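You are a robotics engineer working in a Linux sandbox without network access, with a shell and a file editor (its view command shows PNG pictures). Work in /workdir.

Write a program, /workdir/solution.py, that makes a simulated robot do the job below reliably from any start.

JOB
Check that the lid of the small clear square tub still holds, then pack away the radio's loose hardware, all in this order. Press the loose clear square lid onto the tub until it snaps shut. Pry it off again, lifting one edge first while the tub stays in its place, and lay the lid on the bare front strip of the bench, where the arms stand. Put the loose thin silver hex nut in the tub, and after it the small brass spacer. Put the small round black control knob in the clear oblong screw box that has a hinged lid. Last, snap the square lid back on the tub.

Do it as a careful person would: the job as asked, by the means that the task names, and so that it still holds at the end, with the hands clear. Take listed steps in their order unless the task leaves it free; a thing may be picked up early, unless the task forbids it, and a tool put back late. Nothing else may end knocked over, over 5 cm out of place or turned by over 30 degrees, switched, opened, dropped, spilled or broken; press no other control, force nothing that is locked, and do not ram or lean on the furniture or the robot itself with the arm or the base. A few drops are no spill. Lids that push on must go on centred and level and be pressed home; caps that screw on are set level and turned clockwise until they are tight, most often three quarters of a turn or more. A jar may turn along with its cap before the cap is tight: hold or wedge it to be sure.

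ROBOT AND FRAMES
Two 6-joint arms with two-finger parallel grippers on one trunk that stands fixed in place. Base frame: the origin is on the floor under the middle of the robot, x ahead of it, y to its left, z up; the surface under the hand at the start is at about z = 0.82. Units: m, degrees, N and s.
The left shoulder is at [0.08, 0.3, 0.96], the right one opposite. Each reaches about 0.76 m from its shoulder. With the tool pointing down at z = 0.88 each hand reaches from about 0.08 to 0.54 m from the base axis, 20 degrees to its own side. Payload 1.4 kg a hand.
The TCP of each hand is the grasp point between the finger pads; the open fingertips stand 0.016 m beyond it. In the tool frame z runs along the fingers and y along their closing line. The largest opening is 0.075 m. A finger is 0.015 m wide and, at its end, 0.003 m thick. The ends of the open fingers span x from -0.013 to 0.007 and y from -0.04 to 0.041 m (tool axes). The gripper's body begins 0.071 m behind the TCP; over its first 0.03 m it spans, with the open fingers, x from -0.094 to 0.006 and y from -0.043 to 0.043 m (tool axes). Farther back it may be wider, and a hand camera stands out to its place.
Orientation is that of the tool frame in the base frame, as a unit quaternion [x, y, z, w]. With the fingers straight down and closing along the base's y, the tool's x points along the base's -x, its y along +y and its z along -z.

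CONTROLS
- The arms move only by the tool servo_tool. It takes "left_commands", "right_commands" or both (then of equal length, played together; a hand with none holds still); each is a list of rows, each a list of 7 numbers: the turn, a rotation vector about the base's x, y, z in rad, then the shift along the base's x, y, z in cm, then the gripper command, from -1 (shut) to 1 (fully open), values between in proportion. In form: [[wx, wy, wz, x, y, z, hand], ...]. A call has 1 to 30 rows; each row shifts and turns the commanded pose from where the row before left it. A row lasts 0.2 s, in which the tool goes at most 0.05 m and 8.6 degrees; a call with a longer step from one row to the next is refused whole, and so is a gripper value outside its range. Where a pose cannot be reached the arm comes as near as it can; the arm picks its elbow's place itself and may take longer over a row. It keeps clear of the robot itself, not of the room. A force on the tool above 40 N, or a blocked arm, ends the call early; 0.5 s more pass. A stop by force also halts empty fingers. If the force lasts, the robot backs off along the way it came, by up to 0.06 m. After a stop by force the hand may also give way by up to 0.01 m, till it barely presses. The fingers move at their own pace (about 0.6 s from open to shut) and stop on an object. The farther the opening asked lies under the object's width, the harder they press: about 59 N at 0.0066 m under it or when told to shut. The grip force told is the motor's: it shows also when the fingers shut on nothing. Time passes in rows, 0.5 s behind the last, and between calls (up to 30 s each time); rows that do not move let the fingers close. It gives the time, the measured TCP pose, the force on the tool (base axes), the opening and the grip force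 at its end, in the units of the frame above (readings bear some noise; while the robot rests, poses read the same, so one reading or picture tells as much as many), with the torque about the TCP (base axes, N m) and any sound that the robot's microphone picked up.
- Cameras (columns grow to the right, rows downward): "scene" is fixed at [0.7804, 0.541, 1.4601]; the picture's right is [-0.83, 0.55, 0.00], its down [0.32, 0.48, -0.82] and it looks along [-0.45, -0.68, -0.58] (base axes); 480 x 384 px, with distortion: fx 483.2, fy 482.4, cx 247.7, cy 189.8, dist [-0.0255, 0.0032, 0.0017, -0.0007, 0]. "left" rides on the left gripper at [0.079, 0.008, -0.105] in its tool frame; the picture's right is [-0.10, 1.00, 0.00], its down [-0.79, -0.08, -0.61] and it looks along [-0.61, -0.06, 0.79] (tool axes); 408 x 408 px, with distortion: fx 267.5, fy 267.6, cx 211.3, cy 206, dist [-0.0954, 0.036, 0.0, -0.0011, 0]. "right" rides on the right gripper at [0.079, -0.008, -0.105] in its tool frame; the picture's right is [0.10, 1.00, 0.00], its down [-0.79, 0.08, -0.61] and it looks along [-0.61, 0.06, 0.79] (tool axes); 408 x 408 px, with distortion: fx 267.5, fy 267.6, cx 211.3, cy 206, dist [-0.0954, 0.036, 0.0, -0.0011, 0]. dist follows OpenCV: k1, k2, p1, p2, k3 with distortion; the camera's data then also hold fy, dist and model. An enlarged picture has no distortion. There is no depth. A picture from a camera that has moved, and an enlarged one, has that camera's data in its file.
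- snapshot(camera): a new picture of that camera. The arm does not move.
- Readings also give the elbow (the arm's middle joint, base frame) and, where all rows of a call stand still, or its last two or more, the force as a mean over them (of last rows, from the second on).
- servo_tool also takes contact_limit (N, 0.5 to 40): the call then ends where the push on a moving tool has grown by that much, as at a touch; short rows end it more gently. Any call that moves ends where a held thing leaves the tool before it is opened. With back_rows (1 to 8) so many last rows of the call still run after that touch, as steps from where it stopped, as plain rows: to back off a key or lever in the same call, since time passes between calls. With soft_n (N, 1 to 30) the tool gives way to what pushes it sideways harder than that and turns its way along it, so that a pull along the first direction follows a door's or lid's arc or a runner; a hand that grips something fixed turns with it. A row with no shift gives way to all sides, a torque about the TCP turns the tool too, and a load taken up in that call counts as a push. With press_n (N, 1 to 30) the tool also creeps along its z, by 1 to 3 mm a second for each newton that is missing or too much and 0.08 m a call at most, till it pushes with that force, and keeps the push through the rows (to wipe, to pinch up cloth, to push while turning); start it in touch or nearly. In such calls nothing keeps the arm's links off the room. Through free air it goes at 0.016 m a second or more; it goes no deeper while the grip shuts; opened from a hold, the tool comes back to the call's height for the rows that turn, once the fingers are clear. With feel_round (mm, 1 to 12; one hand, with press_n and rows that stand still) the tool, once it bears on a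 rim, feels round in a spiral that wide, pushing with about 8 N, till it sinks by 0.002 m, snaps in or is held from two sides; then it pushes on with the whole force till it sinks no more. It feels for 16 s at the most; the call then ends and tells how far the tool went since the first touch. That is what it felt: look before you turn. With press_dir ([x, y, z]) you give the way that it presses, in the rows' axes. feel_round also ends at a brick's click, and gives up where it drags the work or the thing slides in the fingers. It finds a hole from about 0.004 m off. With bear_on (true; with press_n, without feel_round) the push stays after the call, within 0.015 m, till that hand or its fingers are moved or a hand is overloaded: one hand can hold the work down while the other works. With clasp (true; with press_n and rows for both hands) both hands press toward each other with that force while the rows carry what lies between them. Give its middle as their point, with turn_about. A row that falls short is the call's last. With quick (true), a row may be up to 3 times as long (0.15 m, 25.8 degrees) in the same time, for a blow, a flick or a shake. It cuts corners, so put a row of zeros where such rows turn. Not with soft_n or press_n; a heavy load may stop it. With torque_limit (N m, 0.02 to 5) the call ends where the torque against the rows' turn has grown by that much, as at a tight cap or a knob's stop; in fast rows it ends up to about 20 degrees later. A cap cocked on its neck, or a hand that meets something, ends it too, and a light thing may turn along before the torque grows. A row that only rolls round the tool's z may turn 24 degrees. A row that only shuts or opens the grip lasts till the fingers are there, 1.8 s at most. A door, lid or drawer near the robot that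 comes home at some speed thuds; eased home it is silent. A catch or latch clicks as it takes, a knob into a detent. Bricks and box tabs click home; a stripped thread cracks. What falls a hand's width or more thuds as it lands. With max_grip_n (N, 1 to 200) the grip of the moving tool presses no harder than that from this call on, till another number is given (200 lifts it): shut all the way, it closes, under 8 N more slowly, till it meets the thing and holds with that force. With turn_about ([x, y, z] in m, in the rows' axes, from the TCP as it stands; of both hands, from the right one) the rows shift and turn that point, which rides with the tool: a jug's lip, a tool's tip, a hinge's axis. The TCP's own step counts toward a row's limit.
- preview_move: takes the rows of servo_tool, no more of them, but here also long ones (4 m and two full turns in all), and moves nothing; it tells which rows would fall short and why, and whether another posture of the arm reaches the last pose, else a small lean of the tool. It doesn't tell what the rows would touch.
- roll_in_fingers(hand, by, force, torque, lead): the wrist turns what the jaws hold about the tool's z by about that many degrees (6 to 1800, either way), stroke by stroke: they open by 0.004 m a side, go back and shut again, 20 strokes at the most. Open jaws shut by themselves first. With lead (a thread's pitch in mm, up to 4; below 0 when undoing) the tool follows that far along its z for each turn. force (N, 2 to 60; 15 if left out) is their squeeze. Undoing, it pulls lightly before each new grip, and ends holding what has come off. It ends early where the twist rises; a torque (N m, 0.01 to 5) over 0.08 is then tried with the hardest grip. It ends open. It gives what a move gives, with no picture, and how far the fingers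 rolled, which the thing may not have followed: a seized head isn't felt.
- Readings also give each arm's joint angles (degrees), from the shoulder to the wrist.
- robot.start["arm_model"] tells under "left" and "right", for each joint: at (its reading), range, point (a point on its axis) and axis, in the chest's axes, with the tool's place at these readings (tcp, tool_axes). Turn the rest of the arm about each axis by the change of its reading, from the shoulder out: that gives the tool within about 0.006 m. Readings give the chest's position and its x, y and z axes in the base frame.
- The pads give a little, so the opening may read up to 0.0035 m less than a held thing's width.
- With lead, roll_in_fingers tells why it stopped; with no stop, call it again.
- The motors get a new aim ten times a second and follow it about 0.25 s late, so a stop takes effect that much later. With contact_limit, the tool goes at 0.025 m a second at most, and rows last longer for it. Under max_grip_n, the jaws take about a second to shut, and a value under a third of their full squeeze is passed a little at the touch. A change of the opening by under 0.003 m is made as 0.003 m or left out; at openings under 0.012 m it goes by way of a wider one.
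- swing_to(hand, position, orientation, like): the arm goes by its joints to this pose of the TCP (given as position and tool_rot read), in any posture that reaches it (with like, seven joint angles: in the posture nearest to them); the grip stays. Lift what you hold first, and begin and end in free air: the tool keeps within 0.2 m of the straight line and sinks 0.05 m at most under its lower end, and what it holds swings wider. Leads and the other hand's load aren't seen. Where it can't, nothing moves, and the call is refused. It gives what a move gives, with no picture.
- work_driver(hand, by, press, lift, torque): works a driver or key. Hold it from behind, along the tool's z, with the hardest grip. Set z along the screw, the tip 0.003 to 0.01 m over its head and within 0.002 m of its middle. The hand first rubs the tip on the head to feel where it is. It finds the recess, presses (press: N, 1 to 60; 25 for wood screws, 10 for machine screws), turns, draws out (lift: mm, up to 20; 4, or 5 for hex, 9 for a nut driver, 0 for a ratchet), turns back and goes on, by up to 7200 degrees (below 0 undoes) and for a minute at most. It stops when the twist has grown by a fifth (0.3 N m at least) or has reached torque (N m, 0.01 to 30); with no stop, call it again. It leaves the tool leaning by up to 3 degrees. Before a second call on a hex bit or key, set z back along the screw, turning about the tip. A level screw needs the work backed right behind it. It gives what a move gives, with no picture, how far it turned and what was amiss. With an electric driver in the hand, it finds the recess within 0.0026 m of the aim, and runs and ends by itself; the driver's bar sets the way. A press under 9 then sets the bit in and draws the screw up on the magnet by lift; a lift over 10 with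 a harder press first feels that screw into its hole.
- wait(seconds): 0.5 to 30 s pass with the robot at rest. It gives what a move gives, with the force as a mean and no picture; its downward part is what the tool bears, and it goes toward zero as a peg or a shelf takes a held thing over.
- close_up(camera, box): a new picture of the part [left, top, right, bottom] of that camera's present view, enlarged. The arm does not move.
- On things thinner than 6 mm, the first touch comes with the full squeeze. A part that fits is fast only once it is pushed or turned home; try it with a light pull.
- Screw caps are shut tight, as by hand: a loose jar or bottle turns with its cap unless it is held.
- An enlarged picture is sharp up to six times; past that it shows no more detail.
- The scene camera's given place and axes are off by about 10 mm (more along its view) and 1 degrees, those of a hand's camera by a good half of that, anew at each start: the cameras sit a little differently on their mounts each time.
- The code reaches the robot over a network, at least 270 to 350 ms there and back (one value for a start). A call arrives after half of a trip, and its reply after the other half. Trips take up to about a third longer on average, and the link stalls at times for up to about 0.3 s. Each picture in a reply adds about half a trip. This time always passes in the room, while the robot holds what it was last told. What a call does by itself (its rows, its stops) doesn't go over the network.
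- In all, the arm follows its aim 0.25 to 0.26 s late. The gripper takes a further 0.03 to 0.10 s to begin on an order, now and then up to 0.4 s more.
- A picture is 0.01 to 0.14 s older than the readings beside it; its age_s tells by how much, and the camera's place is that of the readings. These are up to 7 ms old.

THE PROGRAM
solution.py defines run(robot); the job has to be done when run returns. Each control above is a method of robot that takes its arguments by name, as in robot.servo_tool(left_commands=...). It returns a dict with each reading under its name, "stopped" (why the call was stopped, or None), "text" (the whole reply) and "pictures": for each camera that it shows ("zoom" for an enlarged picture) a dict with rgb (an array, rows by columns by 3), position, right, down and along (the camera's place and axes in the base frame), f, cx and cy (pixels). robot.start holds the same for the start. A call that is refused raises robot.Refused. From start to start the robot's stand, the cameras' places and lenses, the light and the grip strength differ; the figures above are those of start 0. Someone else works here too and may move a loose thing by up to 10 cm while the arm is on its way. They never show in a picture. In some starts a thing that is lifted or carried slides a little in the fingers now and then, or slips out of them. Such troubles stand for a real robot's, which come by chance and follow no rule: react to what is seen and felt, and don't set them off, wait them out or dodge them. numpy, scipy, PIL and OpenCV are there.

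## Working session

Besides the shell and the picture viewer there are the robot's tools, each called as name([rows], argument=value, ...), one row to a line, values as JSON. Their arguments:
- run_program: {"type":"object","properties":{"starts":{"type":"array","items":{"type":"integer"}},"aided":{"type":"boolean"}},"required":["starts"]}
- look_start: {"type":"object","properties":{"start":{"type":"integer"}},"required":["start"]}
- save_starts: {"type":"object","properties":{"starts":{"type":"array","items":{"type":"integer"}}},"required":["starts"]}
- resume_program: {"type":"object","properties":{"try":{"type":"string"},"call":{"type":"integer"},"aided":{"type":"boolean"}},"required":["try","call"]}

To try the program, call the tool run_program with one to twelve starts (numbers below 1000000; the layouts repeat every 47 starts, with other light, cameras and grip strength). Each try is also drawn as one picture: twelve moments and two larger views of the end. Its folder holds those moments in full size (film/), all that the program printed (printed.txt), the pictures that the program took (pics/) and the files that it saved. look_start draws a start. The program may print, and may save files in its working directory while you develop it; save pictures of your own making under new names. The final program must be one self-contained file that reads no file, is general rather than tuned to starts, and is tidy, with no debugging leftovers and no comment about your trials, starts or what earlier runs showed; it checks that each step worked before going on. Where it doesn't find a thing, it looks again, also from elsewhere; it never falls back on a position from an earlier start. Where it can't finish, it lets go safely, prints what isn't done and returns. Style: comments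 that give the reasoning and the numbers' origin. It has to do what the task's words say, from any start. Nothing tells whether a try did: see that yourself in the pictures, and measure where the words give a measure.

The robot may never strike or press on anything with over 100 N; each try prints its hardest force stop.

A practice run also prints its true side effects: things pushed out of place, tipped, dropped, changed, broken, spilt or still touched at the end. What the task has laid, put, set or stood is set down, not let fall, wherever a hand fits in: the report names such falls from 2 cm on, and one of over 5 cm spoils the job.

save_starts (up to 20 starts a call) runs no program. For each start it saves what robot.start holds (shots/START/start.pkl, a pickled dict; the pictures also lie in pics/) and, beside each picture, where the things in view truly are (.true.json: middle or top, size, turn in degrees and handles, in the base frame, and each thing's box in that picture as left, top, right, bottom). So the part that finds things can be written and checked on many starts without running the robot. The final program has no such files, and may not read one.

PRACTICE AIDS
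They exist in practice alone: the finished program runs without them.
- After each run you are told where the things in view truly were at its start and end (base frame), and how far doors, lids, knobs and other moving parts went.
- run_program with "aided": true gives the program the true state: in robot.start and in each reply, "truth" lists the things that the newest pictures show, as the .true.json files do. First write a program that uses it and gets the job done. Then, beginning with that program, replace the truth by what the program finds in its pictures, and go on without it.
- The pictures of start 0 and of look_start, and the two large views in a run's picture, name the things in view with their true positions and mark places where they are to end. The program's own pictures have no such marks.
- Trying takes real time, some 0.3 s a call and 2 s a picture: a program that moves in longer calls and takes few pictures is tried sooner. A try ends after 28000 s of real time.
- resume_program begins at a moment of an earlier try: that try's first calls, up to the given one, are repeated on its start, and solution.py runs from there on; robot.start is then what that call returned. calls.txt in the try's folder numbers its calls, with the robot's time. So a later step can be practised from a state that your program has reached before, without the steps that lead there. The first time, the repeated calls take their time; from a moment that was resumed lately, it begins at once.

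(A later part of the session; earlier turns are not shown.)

run_program(starts=[15,19,13], aided=true)

```text
start 15: the program ran to its end; ended at 362 s after 226 calls; force stops 0; side effects: none; picture: runs/034_start15/film.png
truly, at the start (base frame, m): clear nut tub middle [0.37, -0.09, 0.832], turned -90.0 degrees; thin hex nut middle [0.395, -0.27, 0.821], turned -90.0 degrees; brass spacer middle [0.415, 0.03, 0.823], turned -90.0 degrees; spare control knob middle [0.49, 0.09, 0.827], turned -90.0 degrees; clear screw box middle [0.673, -0.064, 0.834], turned -72.0 degrees; black AA cell middle [0.505, 0.36, 0.829], turned 2.0 degrees; tester's sliding jaw middle [0.534, 0.236, 0.842], slid to -0.0 (shut 0.0, open 0.006); orange AA cell middle [0.505, 0.4, 0.829], turned -2.0 degrees; cell tester middle [0.549, 0.27, 0.833], turned -90.0 degrees; blue cell tray middle [0.505, 0.41, 0.827], turned -90.0 degrees; red AA cell middle [0.505, 0.42, 0.829], turned 2.0 degrees; battery pack middle [0.555, -0.257, 0.829], turned -89.0 degrees; back cover middle [0.56, -0.266, 0.824], turned -89.0 degrees; blue AA cell middle [0.505, 0.44, 0.829], turned 0.0 degrees; green AA cell middle [0.505, 0.46, 0.829], turned -2.0 degrees; precision screwdriver middle [0.635, -0.366, 0.825], turned -131.0 degrees
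truly, at the end (base frame, m): clear nut tub middle [0.37, -0.09, 0.832], turned -90.0 degrees; thin hex nut middle [0.382, -0.257, 0.821], turned 55.0 degrees; brass spacer middle [0.415, 0.03, 0.823], turned -90.0 degrees; spare control knob middle [0.49, 0.09, 0.827], turned -90.0 degrees; clear screw box middle [0.673, -0.064, 0.834], turned -72.0 degrees; black AA cell middle [0.505, 0.36, 0.829], turned 2.0 degrees; purple AA cell middle [0.505, 0.38, 0.829], turned 0.0 degrees; orange AA cell middle [0.505, 0.4, 0.829], turned -2.0 degrees; red AA cell middle [0.505, 0.42, 0.829], turned 2.0 degrees; blue cell tray middle [0.505, 0.41, 0.827], turned -90.0 degrees; blue AA cell middle [0.505, 0.44, 0.829], turned 0.0 degrees; green AA cell middle [0.505, 0.46, 0.829], turned -2.0 degrees; tester's sliding jaw middle [0.534, 0.236, 0.842], slid to -0.0 (shut 0.0, open 0.006); cell tester middle [0.549, 0.27, 0.833], turned -90.0 degrees; battery pack middle [0.555, -0.257, 0.829], turned -89.0 degrees; back cover middle [0.56, -0.266, 0.824], turned -89.0 degrees
truly, parts that move: tester's sliding jaw slides from 0 (shut) to 6 (open) mm: -0 at the start, -0 to -0 on the way, -0 at the end; scale's tare key slides from 0 (shut) to 2 (open) mm: -0 at the start, -0 to -0 on the way, -0 at the end
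#226 362s ALL DONE real 668

start 19: the program ran to its end; ended at 359 s after 228 calls; force stops 0; side effects: none; picture: runs/034_start19/film.png
truly, at the start (base frame, m): clear nut tub middle [0.42, -0.04, 0.832], turned -90.0 degrees; thin hex nut middle [0.445, -0.22, 0.821], turned -90.0 degrees; brass spacer middle [0.465, 0.08, 0.823], turned -90.0 degrees; spare control knob middle [0.54, 0.14, 0.827], turned -90.0 degrees; clear screw box middle [0.723, -0.014, 0.834], turned -72.0 degrees; tester's sliding jaw middle [0.584, 0.286, 0.842], slid to -0.0 (shut 0.0, open 0.006); black AA cell middle [0.555, 0.41, 0.829], turned 2.0 degrees; purple AA cell middle [0.555, 0.43, 0.829], turned 0.0 degrees; cell tester middle [0.599, 0.32, 0.833], turned -90.0 degrees; orange AA cell middle [0.555, 0.45, 0.829], turned -2.0 degrees; blue cell tray middle [0.555, 0.46, 0.827], turned -90.0 degrees; red AA cell middle [0.555, 0.47, 0.829], turned 2.0 degrees; battery pack middle [0.605, -0.207, 0.829], turned -89.0 degrees; clear tub lid middle [0.35, 0.08, 0.822], turned -90.0 degrees; back cover middle [0.61, -0.216, 0.824], turned -89.0 degrees; blue AA cell middle [0.555, 0.49, 0.829], turned 0.0 degrees
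truly, at the end (base frame, m): clear nut tub middle [0.42, -0.04, 0.832], turned -90.0 degrees; thin hex nut middle [0.452, -0.218, 0.821], turned -60.0 degrees; brass spacer middle [0.465, 0.08, 0.823], turned -90.0 degrees; spare control knob middle [0.54, 0.14, 0.827], turned -90.0 degrees; clear screw box middle [0.723, -0.014, 0.834], turned -72.0 degrees; black AA cell middle [0.555, 0.41, 0.829], turned 2.0 degrees; purple AA cell middle [0.555, 0.43, 0.829], turned 0.0 degrees; orange AA cell middle [0.555, 0.45, 0.829], turned -2.0 degrees; blue cell tray middle [0.555, 0.46, 0.827], turned -90.0 degrees; red AA cell middle [0.555, 0.47, 0.829], turned 2.0 degrees; clear tub lid middle [0.35, 0.08, 0.822], turned -90.0 degrees; blue AA cell middle [0.555, 0.49, 0.829], turned 0.0 degrees; tester's sliding jaw middle [0.584, 0.286, 0.842], slid to -0.0 (shut 0.0, open 0.006); green AA cell middle [0.555, 0.51, 0.829], turned -2.0 degrees; cell tester middle [0.599, 0.32, 0.833], turned -90.0 degrees; battery pack middle [0.605, -0.207, 0.829], turned -89.0 degrees
truly, parts that move: tester's sliding jaw slides from 0 (shut) to 6 (open) mm: -0 at the start, -0 to -0 on the way, -0 at the end
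#228 359s ALL DONE real 673

start 13: the program ran to its end; ended at 97 s after 45 calls; force stops 0; side effects: none; picture: runs/034_start13/film.png
truly, at the start (base frame, m): clear nut tub middle [0.47, -0.04, 0.832], turned -90.0 degrees; brass spacer middle [0.515, 0.08, 0.823], turned -90.0 degrees; spare control knob middle [0.59, 0.14, 0.827], turned -90.0 degrees; clear screw box middle [0.773, -0.014, 0.834], turned -72.0 degrees; clear tub lid middle [0.4, 0.08, 0.822], turned -90.0 degrees; cell tester middle [0.649, 0.32, 0.833], turned -90.0 degrees; blue cell tray middle [0.605, 0.46, 0.827], turned -90.0 degrees; battery pack middle [0.655, -0.207, 0.829], turned -89.0 degrees; back cover middle [0.66, -0.216, 0.824], turned -89.0 degrees; blue AA cell middle [0.605, 0.49, 0.829], turned 0.0 degrees; green AA cell middle [0.605, 0.51, 0.829], turned -2.0 degrees; precision screwdriver middle [0.735, -0.316, 0.825], turned -131.0 degrees; small hex driver middle [0.743, -0.372, 0.826], turned -154.0 degrees; green filter board middle [0.65, -0.53, 0.826], turned -82.0 degrees; open radio middle [0.66, -0.044, 0.845], turned -90.0 degrees; silicone work mat middle [0.718, -0.108, 0.822], turned -87.0 degrees
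truly, at the end (base frame, m): clear nut tub middle [0.47, -0.04, 0.832], turned -90.0 degrees; thin hex nut middle [0.495, -0.22, 0.821], turned -90.0 degrees; brass spacer middle [0.515, 0.08, 0.823], turned -90.0 degrees; spare control knob middle [0.59, 0.14, 0.827], turned -90.0 degrees; clear screw box middle [0.773, -0.014, 0.834], turned -72.0 degrees; battery pack middle [0.655, -0.207, 0.829], turned -89.0 degrees; back cover middle [0.66, -0.216, 0.824], turned -89.0 degrees; open radio middle [0.66, -0.044, 0.845], turned -90.0 degrees; silicone work mat middle [0.718, -0.108, 0.822], turned -87.0 degrees; precision screwdriver middle [0.735, -0.316, 0.825], turned -131.0 degrees; silver hex key middle [0.753, -0.157, 0.822], turned 71.0 degrees; dark hex key middle [0.754, -0.18, 0.822], turned -122.0 degrees; small hex driver middle [0.743, -0.372, 0.826], turned -154.0 degrees; clear tub lid middle [0.4, 0.08, 0.822], turned -90.0 degrees; aerial end panel middle [0.827, -0.244, 0.822], turned -101.0 degrees; black AA cell middle [0.605, 0.41, 0.829], turned 2.0 degrees
truly, parts that move: tester's sliding jaw slides from 0 (shut) to 6 (open) mm: -0 at the start, -0 to -0 on the way, -0 at the end
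p
    raise Failed(f"no hand can take the {thing.name} and bring it to its place")
<run_path>.Failed: no hand can take the nut and bring it to its place

During handling of the above exception, another exception occurred:

Traceback (most recent call last):
  File "solution.py", line 1655, in run
    if not job.attempt(*steps[i]): left=steps[i:]; break
           ~~~~~~~~~~~^^^^^^^^^^^
  File "solution.py", line 1549, in attempt
    step()
    ~~~~^^
  File "solution.py", line 1540, in <lambda>
    ("put the nut in the tub", lambda: self.pack(self.nut)),
                                       ~~~~~~~~~^^^^^^^^^^
  File "solution.py", line 1694, in pack
    print('NUT',lean,force,'FAIL',str(e)[:70],' | '.join(out)); self.come_to_rest()
                                                         ^^^
UnboundLocalError: cannot access local variable 'out' where it is not associated with a value
```

```bash
cd /workdir && ls runs | tail -8 && grep -E "NUT|scale sight|rescale" runs/034_start15/log.txt runs/034_start19/log.txt runs/034_start13/log.txt | cut -c1-260
```

```text
033_start13
033_start15
033_start17
033_start18
033_start19
034_start13
034_start15
034_start19
runs/034_start15/log.txt:   scale sight 1.0 [ 1.6  0.2 -2.2]
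runs/034_start15/log.txt:   rescale 1.0103 12
runs/034_start15/log.txt:NUT 10 20 rel[  4.5  -1.  -14.5] t0 g13.1 | rel[  3.9  -1.2 -15.1] t1 g12.9 | rel[  4.9  -1.5 -14.4] t0 g12.9
runs/034_start15/log.txt:NUT 0 20 rel[  3.1  -2.3 -14.6] t0 g14.8 | rel[  4.5  -2.5 -15. ] t1 g14.8 | rel[  3.7  -3.2 -14.5] t0 g14.8
runs/034_start15/log.txt:NUT 20 20 rel[  4.1  -2.6 -15.5] t1 g12.9 | rel[  3.8  -2.8 -16.1] t1 g12.9 | rel[  4.3  -3.5 -15.2] t1 g12.9
runs/034_start15/log.txt:NUT 10 6 rel[  3.1  -1.8 -14.3] t1 g13.3 | rel[  3.4  -1.8 -16. ] t1 g13.3 | rel[  2.9  -1.4 -15.3] t1 g13.3
runs/034_start15/log.txt:NUT 0 6 rel[  3.7  -3.4 -14.3] t1 g15.4 | rel[  4.   -3.  -14.4] t1 g15.4 | rel[  4.2  -2.4 -14.3] t0 g15.4
runs/034_start15/log.txt:NUT 10 50 rel[  2.4  -3.6 -12.8] t10 g12.5 | rel[  2.5  -3.1 -13.7] t9 g12.5 | rel[  2.4  -3.3 -12.9] t10 g12.5
runs/034_start15/log.txt:NUT 0 50 rel[  3.3  -1.3 -12.7] t0 g14.4 | rel[  3.7  -0.8 -14.3] t1 g14.4 | rel[  3.3  -1.8 -14. ] t1 g14.4
runs/034_start15/log.txt:NUT 0 12 rel[  3.2  -3.6 -14.5] t0 g15.0 | rel[  4.1  -2.9 -15.3] t0 g15.0 | rel[  4.   -3.8 -14.4] t0 g15.0
runs/034_start15/log.txt:NUT 10 12 rel[  6.1  -2.5 -12.4] t6 g13.1 | rel[  6.1  -2.2 -13. ] t6 g13.1 | rel[  6.   -2.  -12.9] t6 g13.1
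runs/034_start19/log.txt:   scale sight 0.9908159643521843 [-1.2 -0.7  2. ]
runs/034_start19/log.txt:   rescale 0.9900 12
runs/034_start19/log.txt:NUT 10 20 rel[ -4.3   3.4 -15. ] t0 g13.0 | rel[ -4.6   3.6 -15.4] t0 g13.0 | rel[ -4.3   3.7 -14.6] t0 g13.0
runs/034_start19/log.txt:NUT 0 20 rel[ -8.2   0.9 -13.8] t0 g14.8 | rel[ -7.3   1.3 -13.8] t0 g14.8 | rel[ -7.    2.9 -13.4] t0 g14.8
runs/034_start19/log.txt:NUT 20 20 rel[ -1.8   0.1 -13.1] t4 g13.0 | rel[ -2.6   1.5 -13.8] t4 g13.0 | rel[ -2.7   1.7 -12.4] t4 g13.0
runs/034_start19/log.txt:NUT 10 6 rel[ -5.6   0.6 -12.8] t4 g13.5 | rel[ -6.    0.2 -13.5] t4 g13.5 | rel[ -5.9   2.3 -12.6] t3 g13.5
runs/034_start19/log.txt:NUT 0 6 rel[ -7.5   1.2 -13.7] t0 g15.3 | rel[ -7.7   0.7 -13.7] t0 g15.3 | rel[ -8.    2.9 -13.8] t0 g15.3
runs/034_start19/log.txt:NUT 10 50 rel[ -7.    2.7 -12.8] t9 g12.7 | rel[ -6.7   3.2 -13.8] t9 g12.7 | rel[ -6.    2.2 -13.1] t9 g12.7
runs/034_start19/log.txt:NUT 0 50 rel[ -8.4   1.8 -14.1] t0 g14.6 | rel[ -8.    1.7 -13.9] t0 g14.6 | rel[ -7.    3.9 -13.4] t1 g14.6
runs/034_start19/log.txt:NUT 0 12 rel[ -8.6   3.4 -13.9] t0 g14.8 | rel[ -8.6   3.5 -13.9] t0 g14.8 | rel[ -7.9   3.5 -13.9] t1 g14.8
runs/034_start19/log.txt:NUT 10 12 rel[ -5.3   2.  -11.6] t6 g13.0 | rel[ -5.5   1.8 -11.8] t6 g13.0 | rel[ -5.9   3.1 -11.5] t5 g13.0
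runs/034_start13/log.txt:   scale sight 0.6840359048043239 [-2.8 -1.2  3.3]
runs/034_start13/log.txt:   rescale 0.9835 12
runs/034_start13/log.txt:    print('NUT',lean,force,'FAIL',str(e)[:70],' | '.join(out)); self.come_to_rest()
```

```bash
cd /workdir && wc -l src/* dev/log.py && cat mk.sh && cat src/10_views.py
```

```text
  202 src/10_views.py
  356 src/20_arms.py
  143 src/30_things.py
  126 src/31_parts.py
  100 src/35_room.py
  643 src/40_job.py
  108 dev/log.py
 1678 total
#!/bin/bash
# mk.sh [dev settings]  -> dev build;   mk.sh final -> clean build
cd /workdir
if [ "$1" = final ]; then cat src/[0-4]*.py > solution.py; else cat src/[0-4]*.py dev/log.py > solution.py; echo "$1" >> solution.py; fi
python3 -m py_compile solution.py
from contextlib import suppress
from itertools import product

import cv2
import numpy as np
from scipy import ndimage
from scipy.optimize import differential_evolution, least_squares
from scipy.spatial.transform import Rotation

BENCH = 0.82                 # height of the bench top; the map is built on this plane
UP = np.array([0.0, 0.0, 1.0])


class Failed(Exception):
    """A step cannot be finished; the message says why."""


def turn(vector):
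    return Rotation.from_rotvec(vector).as_matrix()


def turn_between(a, b):
    """The rotation vector, in base axes, that takes orientation a to b."""
    return Rotation.from_matrix(b @ a.T).as_rotvec()


def about(axis, degrees):
    return Rotation.from_euler(axis, degrees, degrees=True).as_matrix()


def tool_axes(yaw=0.0, lean=0.0):
    """Fingers down, then leaning `lean` degrees so that they point towards the heading `yaw`.
    The closing line stays level and across that heading."""
    return about("z", yaw) @ about("y", -lean) @ np.diag([-1.0, 1.0, -1.0])


def heading(vector):
    return np.degrees(np.arctan2(vector[1], vector[0]))


def nearest_angle(angle, wanted, period):
    """The angle equal to `angle` modulo `period` that lies nearest to `wanted`."""
    return wanted + (angle - wanted + period / 2) % period - period / 2


def blur(image, sigma):
    return cv2.GaussianBlur(image, (0, 0), sigma)


# ------------------------------------------------------------------ pictures

class View:
    """A picture with its camera: axes R (right, down, along as columns) and place t."""

    def __init__(self, picture, pose=None):
        self.rgb = picture["rgb"].astype(np.float32)
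        self.gray = self.rgb.mean(axis=2)
        self.K = np.array([[picture["f"], 0, picture["cx"]],
                           [0, picture.get("fy", picture["f"]), picture["cy"]], [0, 0, 1.0]])
        self.dist = np.array(picture.get("dist", np.zeros(5)), float)
        axes = np.c_[picture["right"], picture["down"], picture["along"]]
        self.told = Rotation.from_matrix(axes).as_matrix(), np.array(picture["position"], float)
        self.R, self.t = pose or self.told

    def project(self, points):
        local = (points - self.t) @ self.R
        depth = np.maximum(local[..., 2], 1e-3)
        # The lens model holds only inside the picture; the clip keeps far points outside of it.
        x, y = np.clip(local[..., 0] / depth, -2, 2), np.clip(local[..., 1] / depth, -2, 2)
        k1, k2, p1, p2, _ = self.dist
        r2 = x * x + y * y
        radial = 1 + k1 * r2 + k2 * r2 * r2
        u = x * radial + 2 * p1 * x * y + p2 * (r2 + 2 * x * x)
        v = y * radial + 2 * p2 * x * y + p1 * (r2 + 2 * y * y)
        return np.stack([u * self.K[0, 0] + self.K[0, 2], v * self.K[1, 1] + self.K[1, 2]], -1)

    def sample(self, image, points):
        """Values of an image of this view at a 2-D array of points in space; 0 outside."""
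        uv = self.project(points).astype(np.float32)
        return cv2.remap(image, uv[..., 0], uv[..., 1], cv2.INTER_LINEAR)

    def ground(self, z=BENCH):
        """Where the middle of the view meets the plane z. For a hand camera, whose lower half
        the gripper fills, the middle of the upper half."""
        ray = self.R @ np.linalg.solve(self.K, [self.gray.shape[1] / 2, self.gray.shape[0] * 0.35, 1])
        return self.t + ray * (z - self.t[2]) / min(ray[2], -0.2)


def level_grid(centre, half, step):
    """Points of a level square patch about `centre`: columns run along x, rows along y."""
    ticks = np.arange(-half, half + step / 2, step)
    x, y = np.meshgrid(ticks, ticks)
    return np.stack([x, y, np.zeros_like(x)], -1) + centre


def meet_bench(R, t, rays):
    """Where camera rays meet the bench; R and t may be one pose or one for each ray."""
    world = np.einsum("...ij,...j->...i", R, rays)
    return t[..., :2] + world[:, :2] * (BENCH - t[..., 2:]) / world[:, 2:]


class Speckle:
    """The bench's speckle in one view, as SIFT features of its top-down projection."""
    STEP = 0.0005            # about the hand cameras' pixel on the bench

    def __init__(self, view):
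        self.view = view
        grid = level_grid(view.ground(), 0.16, self.STEP)
        top = view.sample(view.gray, grid)
        # Equalise the contrast, and leave out the dark gripper and what lies outside the picture.
        lit = (top > 0.45 * np.percentile(top[top > 0], 80)).astype(np.uint8)
        detail = (top - blur(top, 5)) / (blur(top, 5) + 10)
        detail /= np.sqrt(blur(detail ** 2, 8)) + 0.01
        points, self.words = cv2.SIFT_create(3000, contrastThreshold=0.02).detectAndCompute(
            np.clip(128 + 40 * detail, 0, 255).astype(np.uint8), cv2.erode(lit, np.ones((15, 15))))
        pixels = np.array([p.pt for p in points]).reshape(-1, 2)
        self.rays = (grid[0, 0] + np.c_[pixels * self.STEP, np.zeros(len(pixels))] - view.t) @ view.R

    def places(self):
        return meet_bench(self.view.R, self.view.t, self.rays)

    def match(self, other):
        """Index pairs of the features that both views show and that lie in one plane."""
        none = np.zeros((0, 2), int)
        if min(len(self.rays), len(other.rays)) < 20:
            return none
        here, there = self.places(), other.places()
        pairs = np.array([(a.queryIdx, a.trainIdx)
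                          for a, b in cv2.BFMatcher().knnMatch(self.words, other.words, k=2)
                          if a.distance < 0.8 * b.distance], int).reshape(-1, 2)
        # 6 degrees of reading error at 0.3 m, in both views: more than that is a false match.
        pairs = pairs[np.linalg.norm(here[pairs[:, 0]] - there[pairs[:, 1]], axis=1) < 0.06]
        if len(pairs) < 20:
            return none
        _, fits = cv2.findHomography(here[pairs[:, 0]] * 1e3, there[pairs[:, 1]] * 1e3, cv2.RANSAC, 0.6)
        return pairs[fits.ravel() > 0] if fits is not None and fits.sum() >= 20 else none


class BenchMap:
    """Speckle features of the bench in a few views whose poses agree with each other.

    The joint readings are off by millimetres and degrees. Any later picture that shows some of the
    same speckle gives its camera's true pose over the bench to a few tenths of a millimetre."""

    def __init__(self):
        self.frames = []
        self.shared = None                           # places on the bench that two views have shown

    def build(self, views):
        """Adjust the views' poses until each speckle lies at one place, seen from all of them."""
        frames = [Speckle(view) for view in views]
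        links = [(i, j, a.match(b)[::4]) for i, a in enumerate(frames) for j, b in enumerate(frames[:i])
                 if np.linalg.norm(a.view.ground() - b.view.ground()) < 0.25]
        links = [link for link in links if len(link[2])]
        if not links:
            raise Failed("the hand cameras show no bench texture to measure against")
        first = np.concatenate([np.full(len(m), i) for i, _, m in links])
        second = np.concatenate([np.full(len(m), j) for _, j, m in links])
        rays1 = np.concatenate([frames[i].rays[m[:, 0]] for i, _, m in links])
        rays2 = np.concatenate([frames[j].rays[m[:, 1]] for _, j, m in links])
        R0, t0 = np.array([v.R for v in views]), np.array([v.t for v in views])

        def poses(x):
            x = x.reshape(-1, 6)
            return turn(x[:, :3]) @ R0, t0 + x[:, 3:]

        def misfit(x):
            R, t = poses(x)
            apart = meet_bench(R[first], t[first], rays1) - meet_bench(R[second], t[second], rays2)
            # As an angle (1 mrad is a quarter pixel), so that a smaller map is no better fit.
            apart /= (t[first, 2:] + t[second, 2:]) / 2 - BENCH
            return np.r_[apart.ravel() / 0.001, (x.reshape(-1, 6) / np.repeat([0.1, 0.01], 3)).ravel()]

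        x = least_squares(misfit, np.zeros(6 * len(views)), x_scale="jac").x
        x = least_squares(misfit, x, x_scale="jac", loss="soft_l1", f_scale=2).x
        for view, R, t in zip(views, *poses(x)):
            view.R, view.t = R, t
        self.frames = [frames[i] for i in sorted({*first, *second})]
        self.shared = np.concatenate([frames[i].places()[m[:, 0]] for i, _, m in links])

    def rescale(self, factor, about_point):
        for frame in self.frames:
            frame.view.t = about_point + (frame.view.t - about_point) * factor

    def locate(self, view):
        """Correct the view's pose by the speckle that it shows. Tells whether that worked."""
        if not self.frames:
            return False
        new = Speckle(view)
        rays, places = [], []
        for frame in sorted(self.frames, key=lambda f: np.linalg.norm(f.view.ground() - view.ground()))[:3]:
            pairs = new.match(frame)
            rays.append(new.rays[pairs[:, 0]])
            places.append(frame.places()[pairs[:, 1]])
        rays, places = np.concatenate(rays), np.concatenate(places)
        # A small or narrow patch of speckle leaves the camera's tilt open.
        if len(rays) < 40 or np.sqrt(np.linalg.eigvalsh(np.cov(places.T))[0]) < 0.008:
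            return False
        x = least_squares(lambda x: (meet_bench(turn(x[:3]) @ view.R, view.t + x[3:], rays) - places).ravel(),
                          np.zeros(6), x_scale="jac", loss="soft_l1", f_scale=0.0003).x
        view.R, view.t = turn(x[:3]) @ view.R, view.t + x[3:]
        return True
```

```bash
cd /workdir && cat src/20_arms.py
```

```text
# ------------------------------------------------------------------ arms

OPEN = 0.075                 # the largest opening
TIP = 0.016                  # the fingertips stand this far beyond the TCP ...
TIP_HALF = 0.006             # ... and end in an edge that runs this far to either side along the tool's x
# How far friction keeps each joint behind its command: the median over many moves.
DEAD_BAND = np.radians([0.22, 0.58, 0.4, 0.3, 0.3, 0.25])
STIFFNESS = np.array([80, 80, 80, 10, 10, 10.0])     # N m/rad, from pressing on the bench
SHOULDER = np.eye(6)[1]
BEND = np.array([0, -0.5, 1, -0.5, 0, 0])            # bends the elbow and draws the hand straight in


def ramp(change, count):
    return np.linspace(0, change, count + 1)[1:]


def damped_solve(jacobian, step):
    return np.linalg.solve(jacobian.T @ jacobian + 1e-6 * np.eye(6), jacobian.T @ step)


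class Link:
    """The connection to the robot, with its newest readings and what it has heard."""

    def __init__(self, robot):
        self.robot, self.readings, self.heard = robot, robot.start, ""

    def call(self, name, **arguments):
        reply = getattr(self.robot, name)(**arguments)
        if "left_position" in reply:
            self.readings = reply
        self.heard += str(reply.get("heard", "")) + " "
        return reply


class Kinematics:
    """One arm's chain as robot.start describes it. Angles are in rad."""

    def __init__(self, model, chest):
        self.used = [i for i, axis in enumerate(model["axis"]) if any(axis)]
        self.at = np.radians(model["at"])[self.used]
        self.low, self.high = np.radians(model["range"])[self.used].T
        self.axes = np.array(model["axis"])[self.used]
        self.axes /= np.linalg.norm(self.axes, axis=1, keepdims=True)
        self.points = np.array(model["point"])[self.used] + chest
        self.tcp = np.array(model["tcp"]) + chest
        self.tool = Rotation.from_matrix(np.transpose(model["tool_axes"])).as_matrix()
        # The elbow is straight at 14 degrees; beyond, the arm would fold the other way.
        self.low[2] = np.radians(15)

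    def forward(self, q):
        """The TCP, the tool's axes, and the Jacobian (rows: shift, then turn)."""
        R, t, axes, points = np.eye(3), np.zeros(3), [], []
        for axis, point, step in zip(self.axes, self.points, turn(self.axes * (q - self.at)[:, None])):
            axes.append(R @ axis)
            points.append(R @ point + t)
            R, t = R @ step, t + R @ (point - step @ point)
        tcp = R @ self.tcp + t
        return tcp, R @ self.tool, np.c_[np.cross(axes, tcp - np.array(points)), axes].T

    def inverse(self, p, R, q=None):
        """Joint angles within the limits that give this pose, or None."""
        q = self.at if q is None else q
        for _ in range(60):
            here, axes, jacobian = self.forward(q)
            miss = np.r_[p - here, turn_between(axes, R)]
            if np.abs(miss).max() < 2e-5:
                return q
            step = damped_solve(jacobian, miss)
            q = np.clip(q + step / max(1, np.abs(step).max() / 0.3), self.low, self.high)
        return None

    def many(self, postures):
        """The TCP and the tool's axes for each row of joint angles."""
        R, t = np.eye(3), np.zeros(3)
        for axis, point, angles in zip(self.axes, self.points, (postures - self.at).T):
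            step = turn(axis * angles[:, None])
            R, t = R @ step, t + (R @ (point - step @ point)[..., None])[..., 0]
        return R @ self.tcp + t, R @ self.tool


def find_fingertip(view, side):
    """Where the outline of an open finger ends, on the plane of the tips. `view` is in tool axes."""
    step = 0.0001
    grid = level_grid(np.array([0.004, side * 0.039, TIP]), 0.018, step)
    patch = view.sample(view.gray, grid)
    dark, light = np.percentile(patch, 4), np.percentile(patch[:, 200:], 60)
    _, labels, stats, _ = cv2.connectedComponentsWithStats((blur(patch, 2) < (dark + light) / 2).astype(np.uint8))
    finger = labels == 1 + np.argmax(stats[1:, cv2.CC_STAT_AREA])
    end = np.flatnonzero(finger.sum(axis=0) >= 10)[-1]
    return grid[0, 0] + np.array([end, np.nonzero(finger[:, max(end - 20, 0):end + 1])[0].mean(), 0]) * step


class Arm:
    """One arm. All poses that go in and out are true ones over the bench map, not readings."""

    def __init__(self, name, link, bench):
        self.name, self.link, self.bench = name, link, bench
        self.side = 1 if name == "left" else -1
        self.chain = Kinematics(link.readings["arm_model"][name], np.array(link.readings["chest position"]))
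        self.opening, self.load = OPEN, None
        self.wound = np.zeros(6)                     # how far the joints are wound up to push
        self.slack = np.zeros(6)                     # command minus reading of each joint
        self.errors = []                             # (regressors, true minus read pose) at each picture
        self.weights, self.rest = np.zeros(15), np.zeros(6)
        p, R = self.read()
        told_R, told_t = View(link.readings["pictures"][name]).told
        self.camera = R.T @ told_R, R.T @ (told_t - p)   # in tool axes

    # ---- readings

    def reading(self, what):
        return np.array(self.link.readings[f"{self.name}_{what}"], float)

    def read(self):
        return self.reading("position"), Rotation.from_quat(self.reading("tool_rot")).as_matrix()

    def joints(self):
        """The joint angles; they are told to 0.1 degrees only, so the finer pose refines them."""
        told = np.radians(self.reading("joint angles"))[self.chain.used]
        p, R = self.read()
        here, axes, jacobian = self.chain.forward(told)
        return told + damped_solve(jacobian, np.r_[p - here, turn_between(axes, R)])

    def gap(self):
        return float(self.reading("finger_gap"))

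    def regressors(self, q):
        """How the true pose departs from the read one for: an offset in each joint, sag in the three
        that bear weight, a shift of the whole arm, and a turn of the hand. Scaled to likely sizes."""
        p, R, jacobian = self.chain.forward(q)
        weight_torque = np.r_[-UP, np.cross(R @ [-0.044, 0, -0.12], -UP)] @ jacobian
        return np.c_[jacobian * 0.03, (jacobian * weight_torque)[:, 1:4] * 0.05,
                     np.eye(6, 3) * 0.01, np.r_[np.zeros((3, 3)), R] * 0.01]

    def error(self, q):
        return self.regressors(q) @ self.weights + self.rest

    def pose(self):
        p, R = self.read()
        error = self.error(self.joints())
        return p + error[:3], turn(error[3:]) @ R

    def pose_at(self, q):
        p, R, _ = self.chain.forward(q)
        error = self.error(q)
        return p + error[:3], turn(error[3:]) @ R

    def posture(self, p, R):
        """The joint angles at which the tool truly has this pose, or None."""
        q = self.joints()
        for _ in range(3):
            error = self.error(q)
            q = self.chain.inverse(p - error[:3], turn(-error[3:]) @ R, q)
            if q is None:
                break
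        return q

    def room(self, p, R):
        """Degrees that the joint nearest to its end has left at this pose; -1 if out of reach."""
        q = self.posture(p, R)
        return -1 if q is None else np.degrees(np.minimum(q - self.chain.low, self.chain.high - q).min())

    # ---- pictures

    def snapshot(self):
        """A picture, posed by the readings as corrected so far."""
        p, R = self.pose()
        picture = self.link.call("snapshot", camera=self.name)["pictures"][self.name]
        return View(picture, (R @ self.camera[0], p + R @ self.camera[1]))

    def look(self):
        """A picture, posed by the bench map where that can be done; the arm learns from it."""
        view = self.snapshot()
        view.located = self.bench.locate(view)
        if view.located:
            self.learn(view, self.joints(), *self.read())
        return view

    def zoom(self, view, centre, radius):
        """An enlarged picture around a point, from where `view` was just taken."""
        return zoom(self.link, self.name, view, centre, radius)

    def learn(self, view, q, read_p, read_R):
        """Refit the error model, and make it exact at the pose of this newest picture."""
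        R = view.R @ self.camera[0].T
        error = np.r_[view.t - R @ self.camera[1] - read_p, turn_between(read_R, R)]
        self.errors.append((self.regressors(q), error))
        A, b = (np.concatenate([entry[k] / (POSE_NOISE[:, None] if k == 0 else POSE_NOISE)
                                for entry in self.errors]) for k in (0, 1))
        self.weights = np.linalg.solve(A.T @ A + np.eye(A.shape[1]), A.T @ b)
        self.rest = error - self.regressors(q) @ self.weights

    def calibrate_camera(self):
        """Find where the camera truly sits on the hand, from the open fingertips in its picture."""
        view = self.snapshot()
        view.R, view.t = R, t = self.camera
        close = self.zoom(view, np.array([0.004, 0, TIP]), 0.062)
        seen = (np.array([find_fingertip(close, side) for side in (-1, 1)]) - t) @ R
        # The outline ends at this corner of a finger: the mean over many mounts of the camera.
        corners = np.array([[0.0066, side * (self.gap() / 2 + 0.0018), 0.014] for side in (-1, 1)])

        def misfit(x):
            local = (corners - t - x[3:]) @ turn(x[:3]) @ R
            return np.r_[(local[:, :2] / local[:, 2:] - seen[:, :2] / seen[:, 2:]).ravel() / 0.001,
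                         x / np.repeat([0.006, 0.005], 3)]

        x = least_squares(misfit, np.zeros(6), x_scale=0.01).x
        self.camera = turn(x[:3]) @ R, t + x[3:]

    # ---- moves

    def rows(self, path):
        """The rows that take the joints' commands along a path, which counts from where they are now."""
        poses = list(zip(*self.chain.many(self.joints() + self.slack + np.r_[np.zeros((1, 6)), path])))
        grip = float(np.clip(2 * self.opening / OPEN - 1, -1, 1))
        return [[*map(float, turn_between(a[1], b[1])), *map(float, (b[0] - a[0]) * 100), grip]
                for a, b in zip(poses, poses[1:])]

    def take_up(self, ahead, share):
        """What each joint's command must gain before that joint starts to move towards `ahead`."""
        sign = np.sign(ahead) * (np.abs(ahead) > np.radians(0.05))
        return sign * np.clip(share * DEAD_BAND - sign * self.slack, 0, 3 * DEAD_BAND)

    def winding(self, force, point, torque=0):
        """The path that adds a force, acting at a point of the work, and a torque to what the arm exerts.

        The joints are springs. A command straight into the work would push mostly sideways and bend
        the soft wrist, so each joint is wound up by just the torque that is needed of it."""
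        jacobian = self.chain.forward(self.joints())[2]
        wind = np.r_[force, np.cross(point - self.pose()[0], force) + torque] @ jacobian / STIFFNESS
        wind += np.clip(self.take_up(wind, 0.6), -np.abs(wind), np.abs(wind))
        self.wound += wind
        return ramp(wind, 3)

    def unwinding(self):
        """The path that takes all pushes back."""
        wound, self.wound = self.wound, np.zeros(6)
        return ramp(-wound, 6)

    def drive(self, goal, pace=0.02, once=False):
        """Take all joints evenly to a posture; over 5 cm, the tool's way is straight to 1 mm.

        A move that ends 5 mm off is made once more, unless it is held up from below or `once` is set,
        as for one that may end in touch."""
        for _ in range(2):
            start = self.joints()
            ahead = goal - start
            tenths = np.array(self.rows(ramp(ahead, 10)))
            count = 10 * max(np.linalg.norm(tenths[:, :3], axis=1).max() / 4,
                             np.linalg.norm(tenths[:, 3:6], axis=1).max() / 100) / pace
            play({self: np.linspace(0, ahead, int(count) + 2) + self.take_up(ahead, 1.0)})
            if once:
                return
            # The slack is only reckoned, never read. A joint that has slid freely trails its command
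            # by about the dead band, which keeps the reckoning from drifting.
            slid = np.sign(ahead) * (self.joints() - start) > np.radians(0.5)
            self.slack = np.clip(self.slack, -2 * DEAD_BAND, 2 * DEAD_BAND)
            self.slack += slid * (np.sign(ahead) * DEAD_BAND - self.slack) / 2
            left = self.chain.forward(goal)[0] - self.read()[0]
            if np.linalg.norm(left) < max(0.005, -1.4 * left[2]):
                return

    def reach(self, p, R):
        goal = self.posture(p, R)
        if goal is None:
            raise Failed(f"the {self.name} arm cannot reach {np.round(p, 3)}")
        return goal

    def reach_towards(self, p, R):
        """For looking: the posture for this pose, drawn in by up to 0.1 m if the arm would be stretched."""
        inward = (self.chain.points[0] - p) * [1, 1, 0]
        for back in np.arange(0, 0.1, 0.02):
            goal = self.posture(p + inward * back / np.linalg.norm(inward), R)
            if goal is not None and goal[2] > np.radians(30):
                return goal
        return self.reach(p + inward * 0.1 / np.linalg.norm(inward), R)

    def move(self, p, R, **options):
        self.drive(self.reach(p, R), **options)

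    def raised(self, q, rise):
        """The posture that has the tool so much higher; at the end of reach, by the shoulder alone."""
        p, R, jacobian = self.chain.forward(q)
        higher = self.chain.inverse(p + UP * rise, R, q)
        return q + SHOULDER * rise / jacobian[2, 1] if higher is None else higher

    def miss(self, p, R):
        here, axes = self.pose()
        return np.r_[p - here, turn_between(axes, R)]

    def settle(self, p, R, flat=0.0005, high=0.0015, degrees=0.5, tries=12):
        """Creep up on a nearby pose until within the tolerances; tells whether it got there.

        The joints stick and slip by a few tenths of a degree, at random, so this takes small steps
        that leave alone what is good enough already, and stops at the first good reading."""
        tolerance = np.r_[flat, flat, high, np.full(3, np.radians(degrees))]
        for _ in range(tries):
            miss = self.miss(p, R) / tolerance
            if np.abs(miss).max() < 1:
                return True
            jacobian = self.chain.forward(self.joints())[2]
            # Slack that friction does not explain means that the hand bears on something.
            if np.linalg.norm(jacobian[:3] @ (self.slack - np.clip(self.slack, -DEAD_BAND, DEAD_BAND))) > 0.012:
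                break
            scaled = jacobian / tolerance[:, None]
            # Joints with much friction are spared, and steps fall 30 % short: a slip overshoots.
            ahead = 0.7 * np.linalg.solve(scaled.T @ scaled + np.diag((DEAD_BAND / 4.4e-5) ** 2), scaled.T @ miss)
            play({self: [ahead + self.take_up(ahead, 0.6)]})
        return np.abs(self.miss(p, R) / tolerance).max() < 1

    def sink(self, goal):
        """Lower the outstretched arm to a posture's height, by the shoulder, steering by the first joint.

        Out here friction holds the shoulder back by a degree, which is 12 mm at the hand, so it is only
        ever moved on. With 3 degrees of slack, the hand bears on something."""
        for _ in range(10):
            miss = self.pose_at(goal)[0] - self.pose()[0]
            if miss[2] > -0.003 or self.slack[1] > np.radians(3):
                return
            ahead = np.r_[np.linalg.lstsq(self.chain.forward(self.joints())[2][:3, :2], miss, rcond=None)[0], np.zeros(4)]
            play({self: ramp(ahead * 0.6 + self.take_up(ahead, 0.6), 3)})

    def grip(self, opening, **options):
        self.opening = opening
        play({self: np.zeros((2, 6))}, **options)


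def play(paths, **options):
    """Send the path of one arm, or of both together, and keep account of each joint's slack."""
    commands = {arm: arm.joints() + arm.slack + path[-1] for arm, path in paths.items()}
    rows = {f"{arm.name}_commands": arm.rows(path) for arm, path in paths.items()}
    link, count = next((arm.link, len(path)) for arm, path in paths.items())
    for first in range(0, count, 30):
        stopped = link.call("servo_tool", **{key: rows[key][first:first + 30] for key in rows}, **options)["stopped"]
        if stopped:                                  # the command is then set to the reading
            for arm in paths:
                arm.slack, arm.wound = np.zeros(6), np.zeros(6)
            raise Failed(stopped)
    for arm, command in commands.items():
        arm.slack = command - arm.joints()


POSE_NOISE = np.repeat([0.0005, 0.003], 3)       # what play in the joints leaves unexplained: m, rad


def zoom(link, camera, view, centre, radius):
    """An enlarged picture of the ball about `centre`, posed as `view`, the camera's present one."""
    height, width = view.gray.shape
    u, v = view.project(centre)
    half = np.clip(view.K[0, 0] * radius / ((centre - view.t) @ view.R[:, 2]), height / 12, height / 2 - 1)
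    wide = half * width / height
    u, v = np.clip(u, wide, width - 1 - wide), np.clip(v, half, height - 1 - half)
    box = [int(u - wide), int(v - half), int(u + wide), int(v + half)]
    return View(link.call("close_up", camera=camera, box=box)["pictures"]["zoom"], (view.R, view.t))
```

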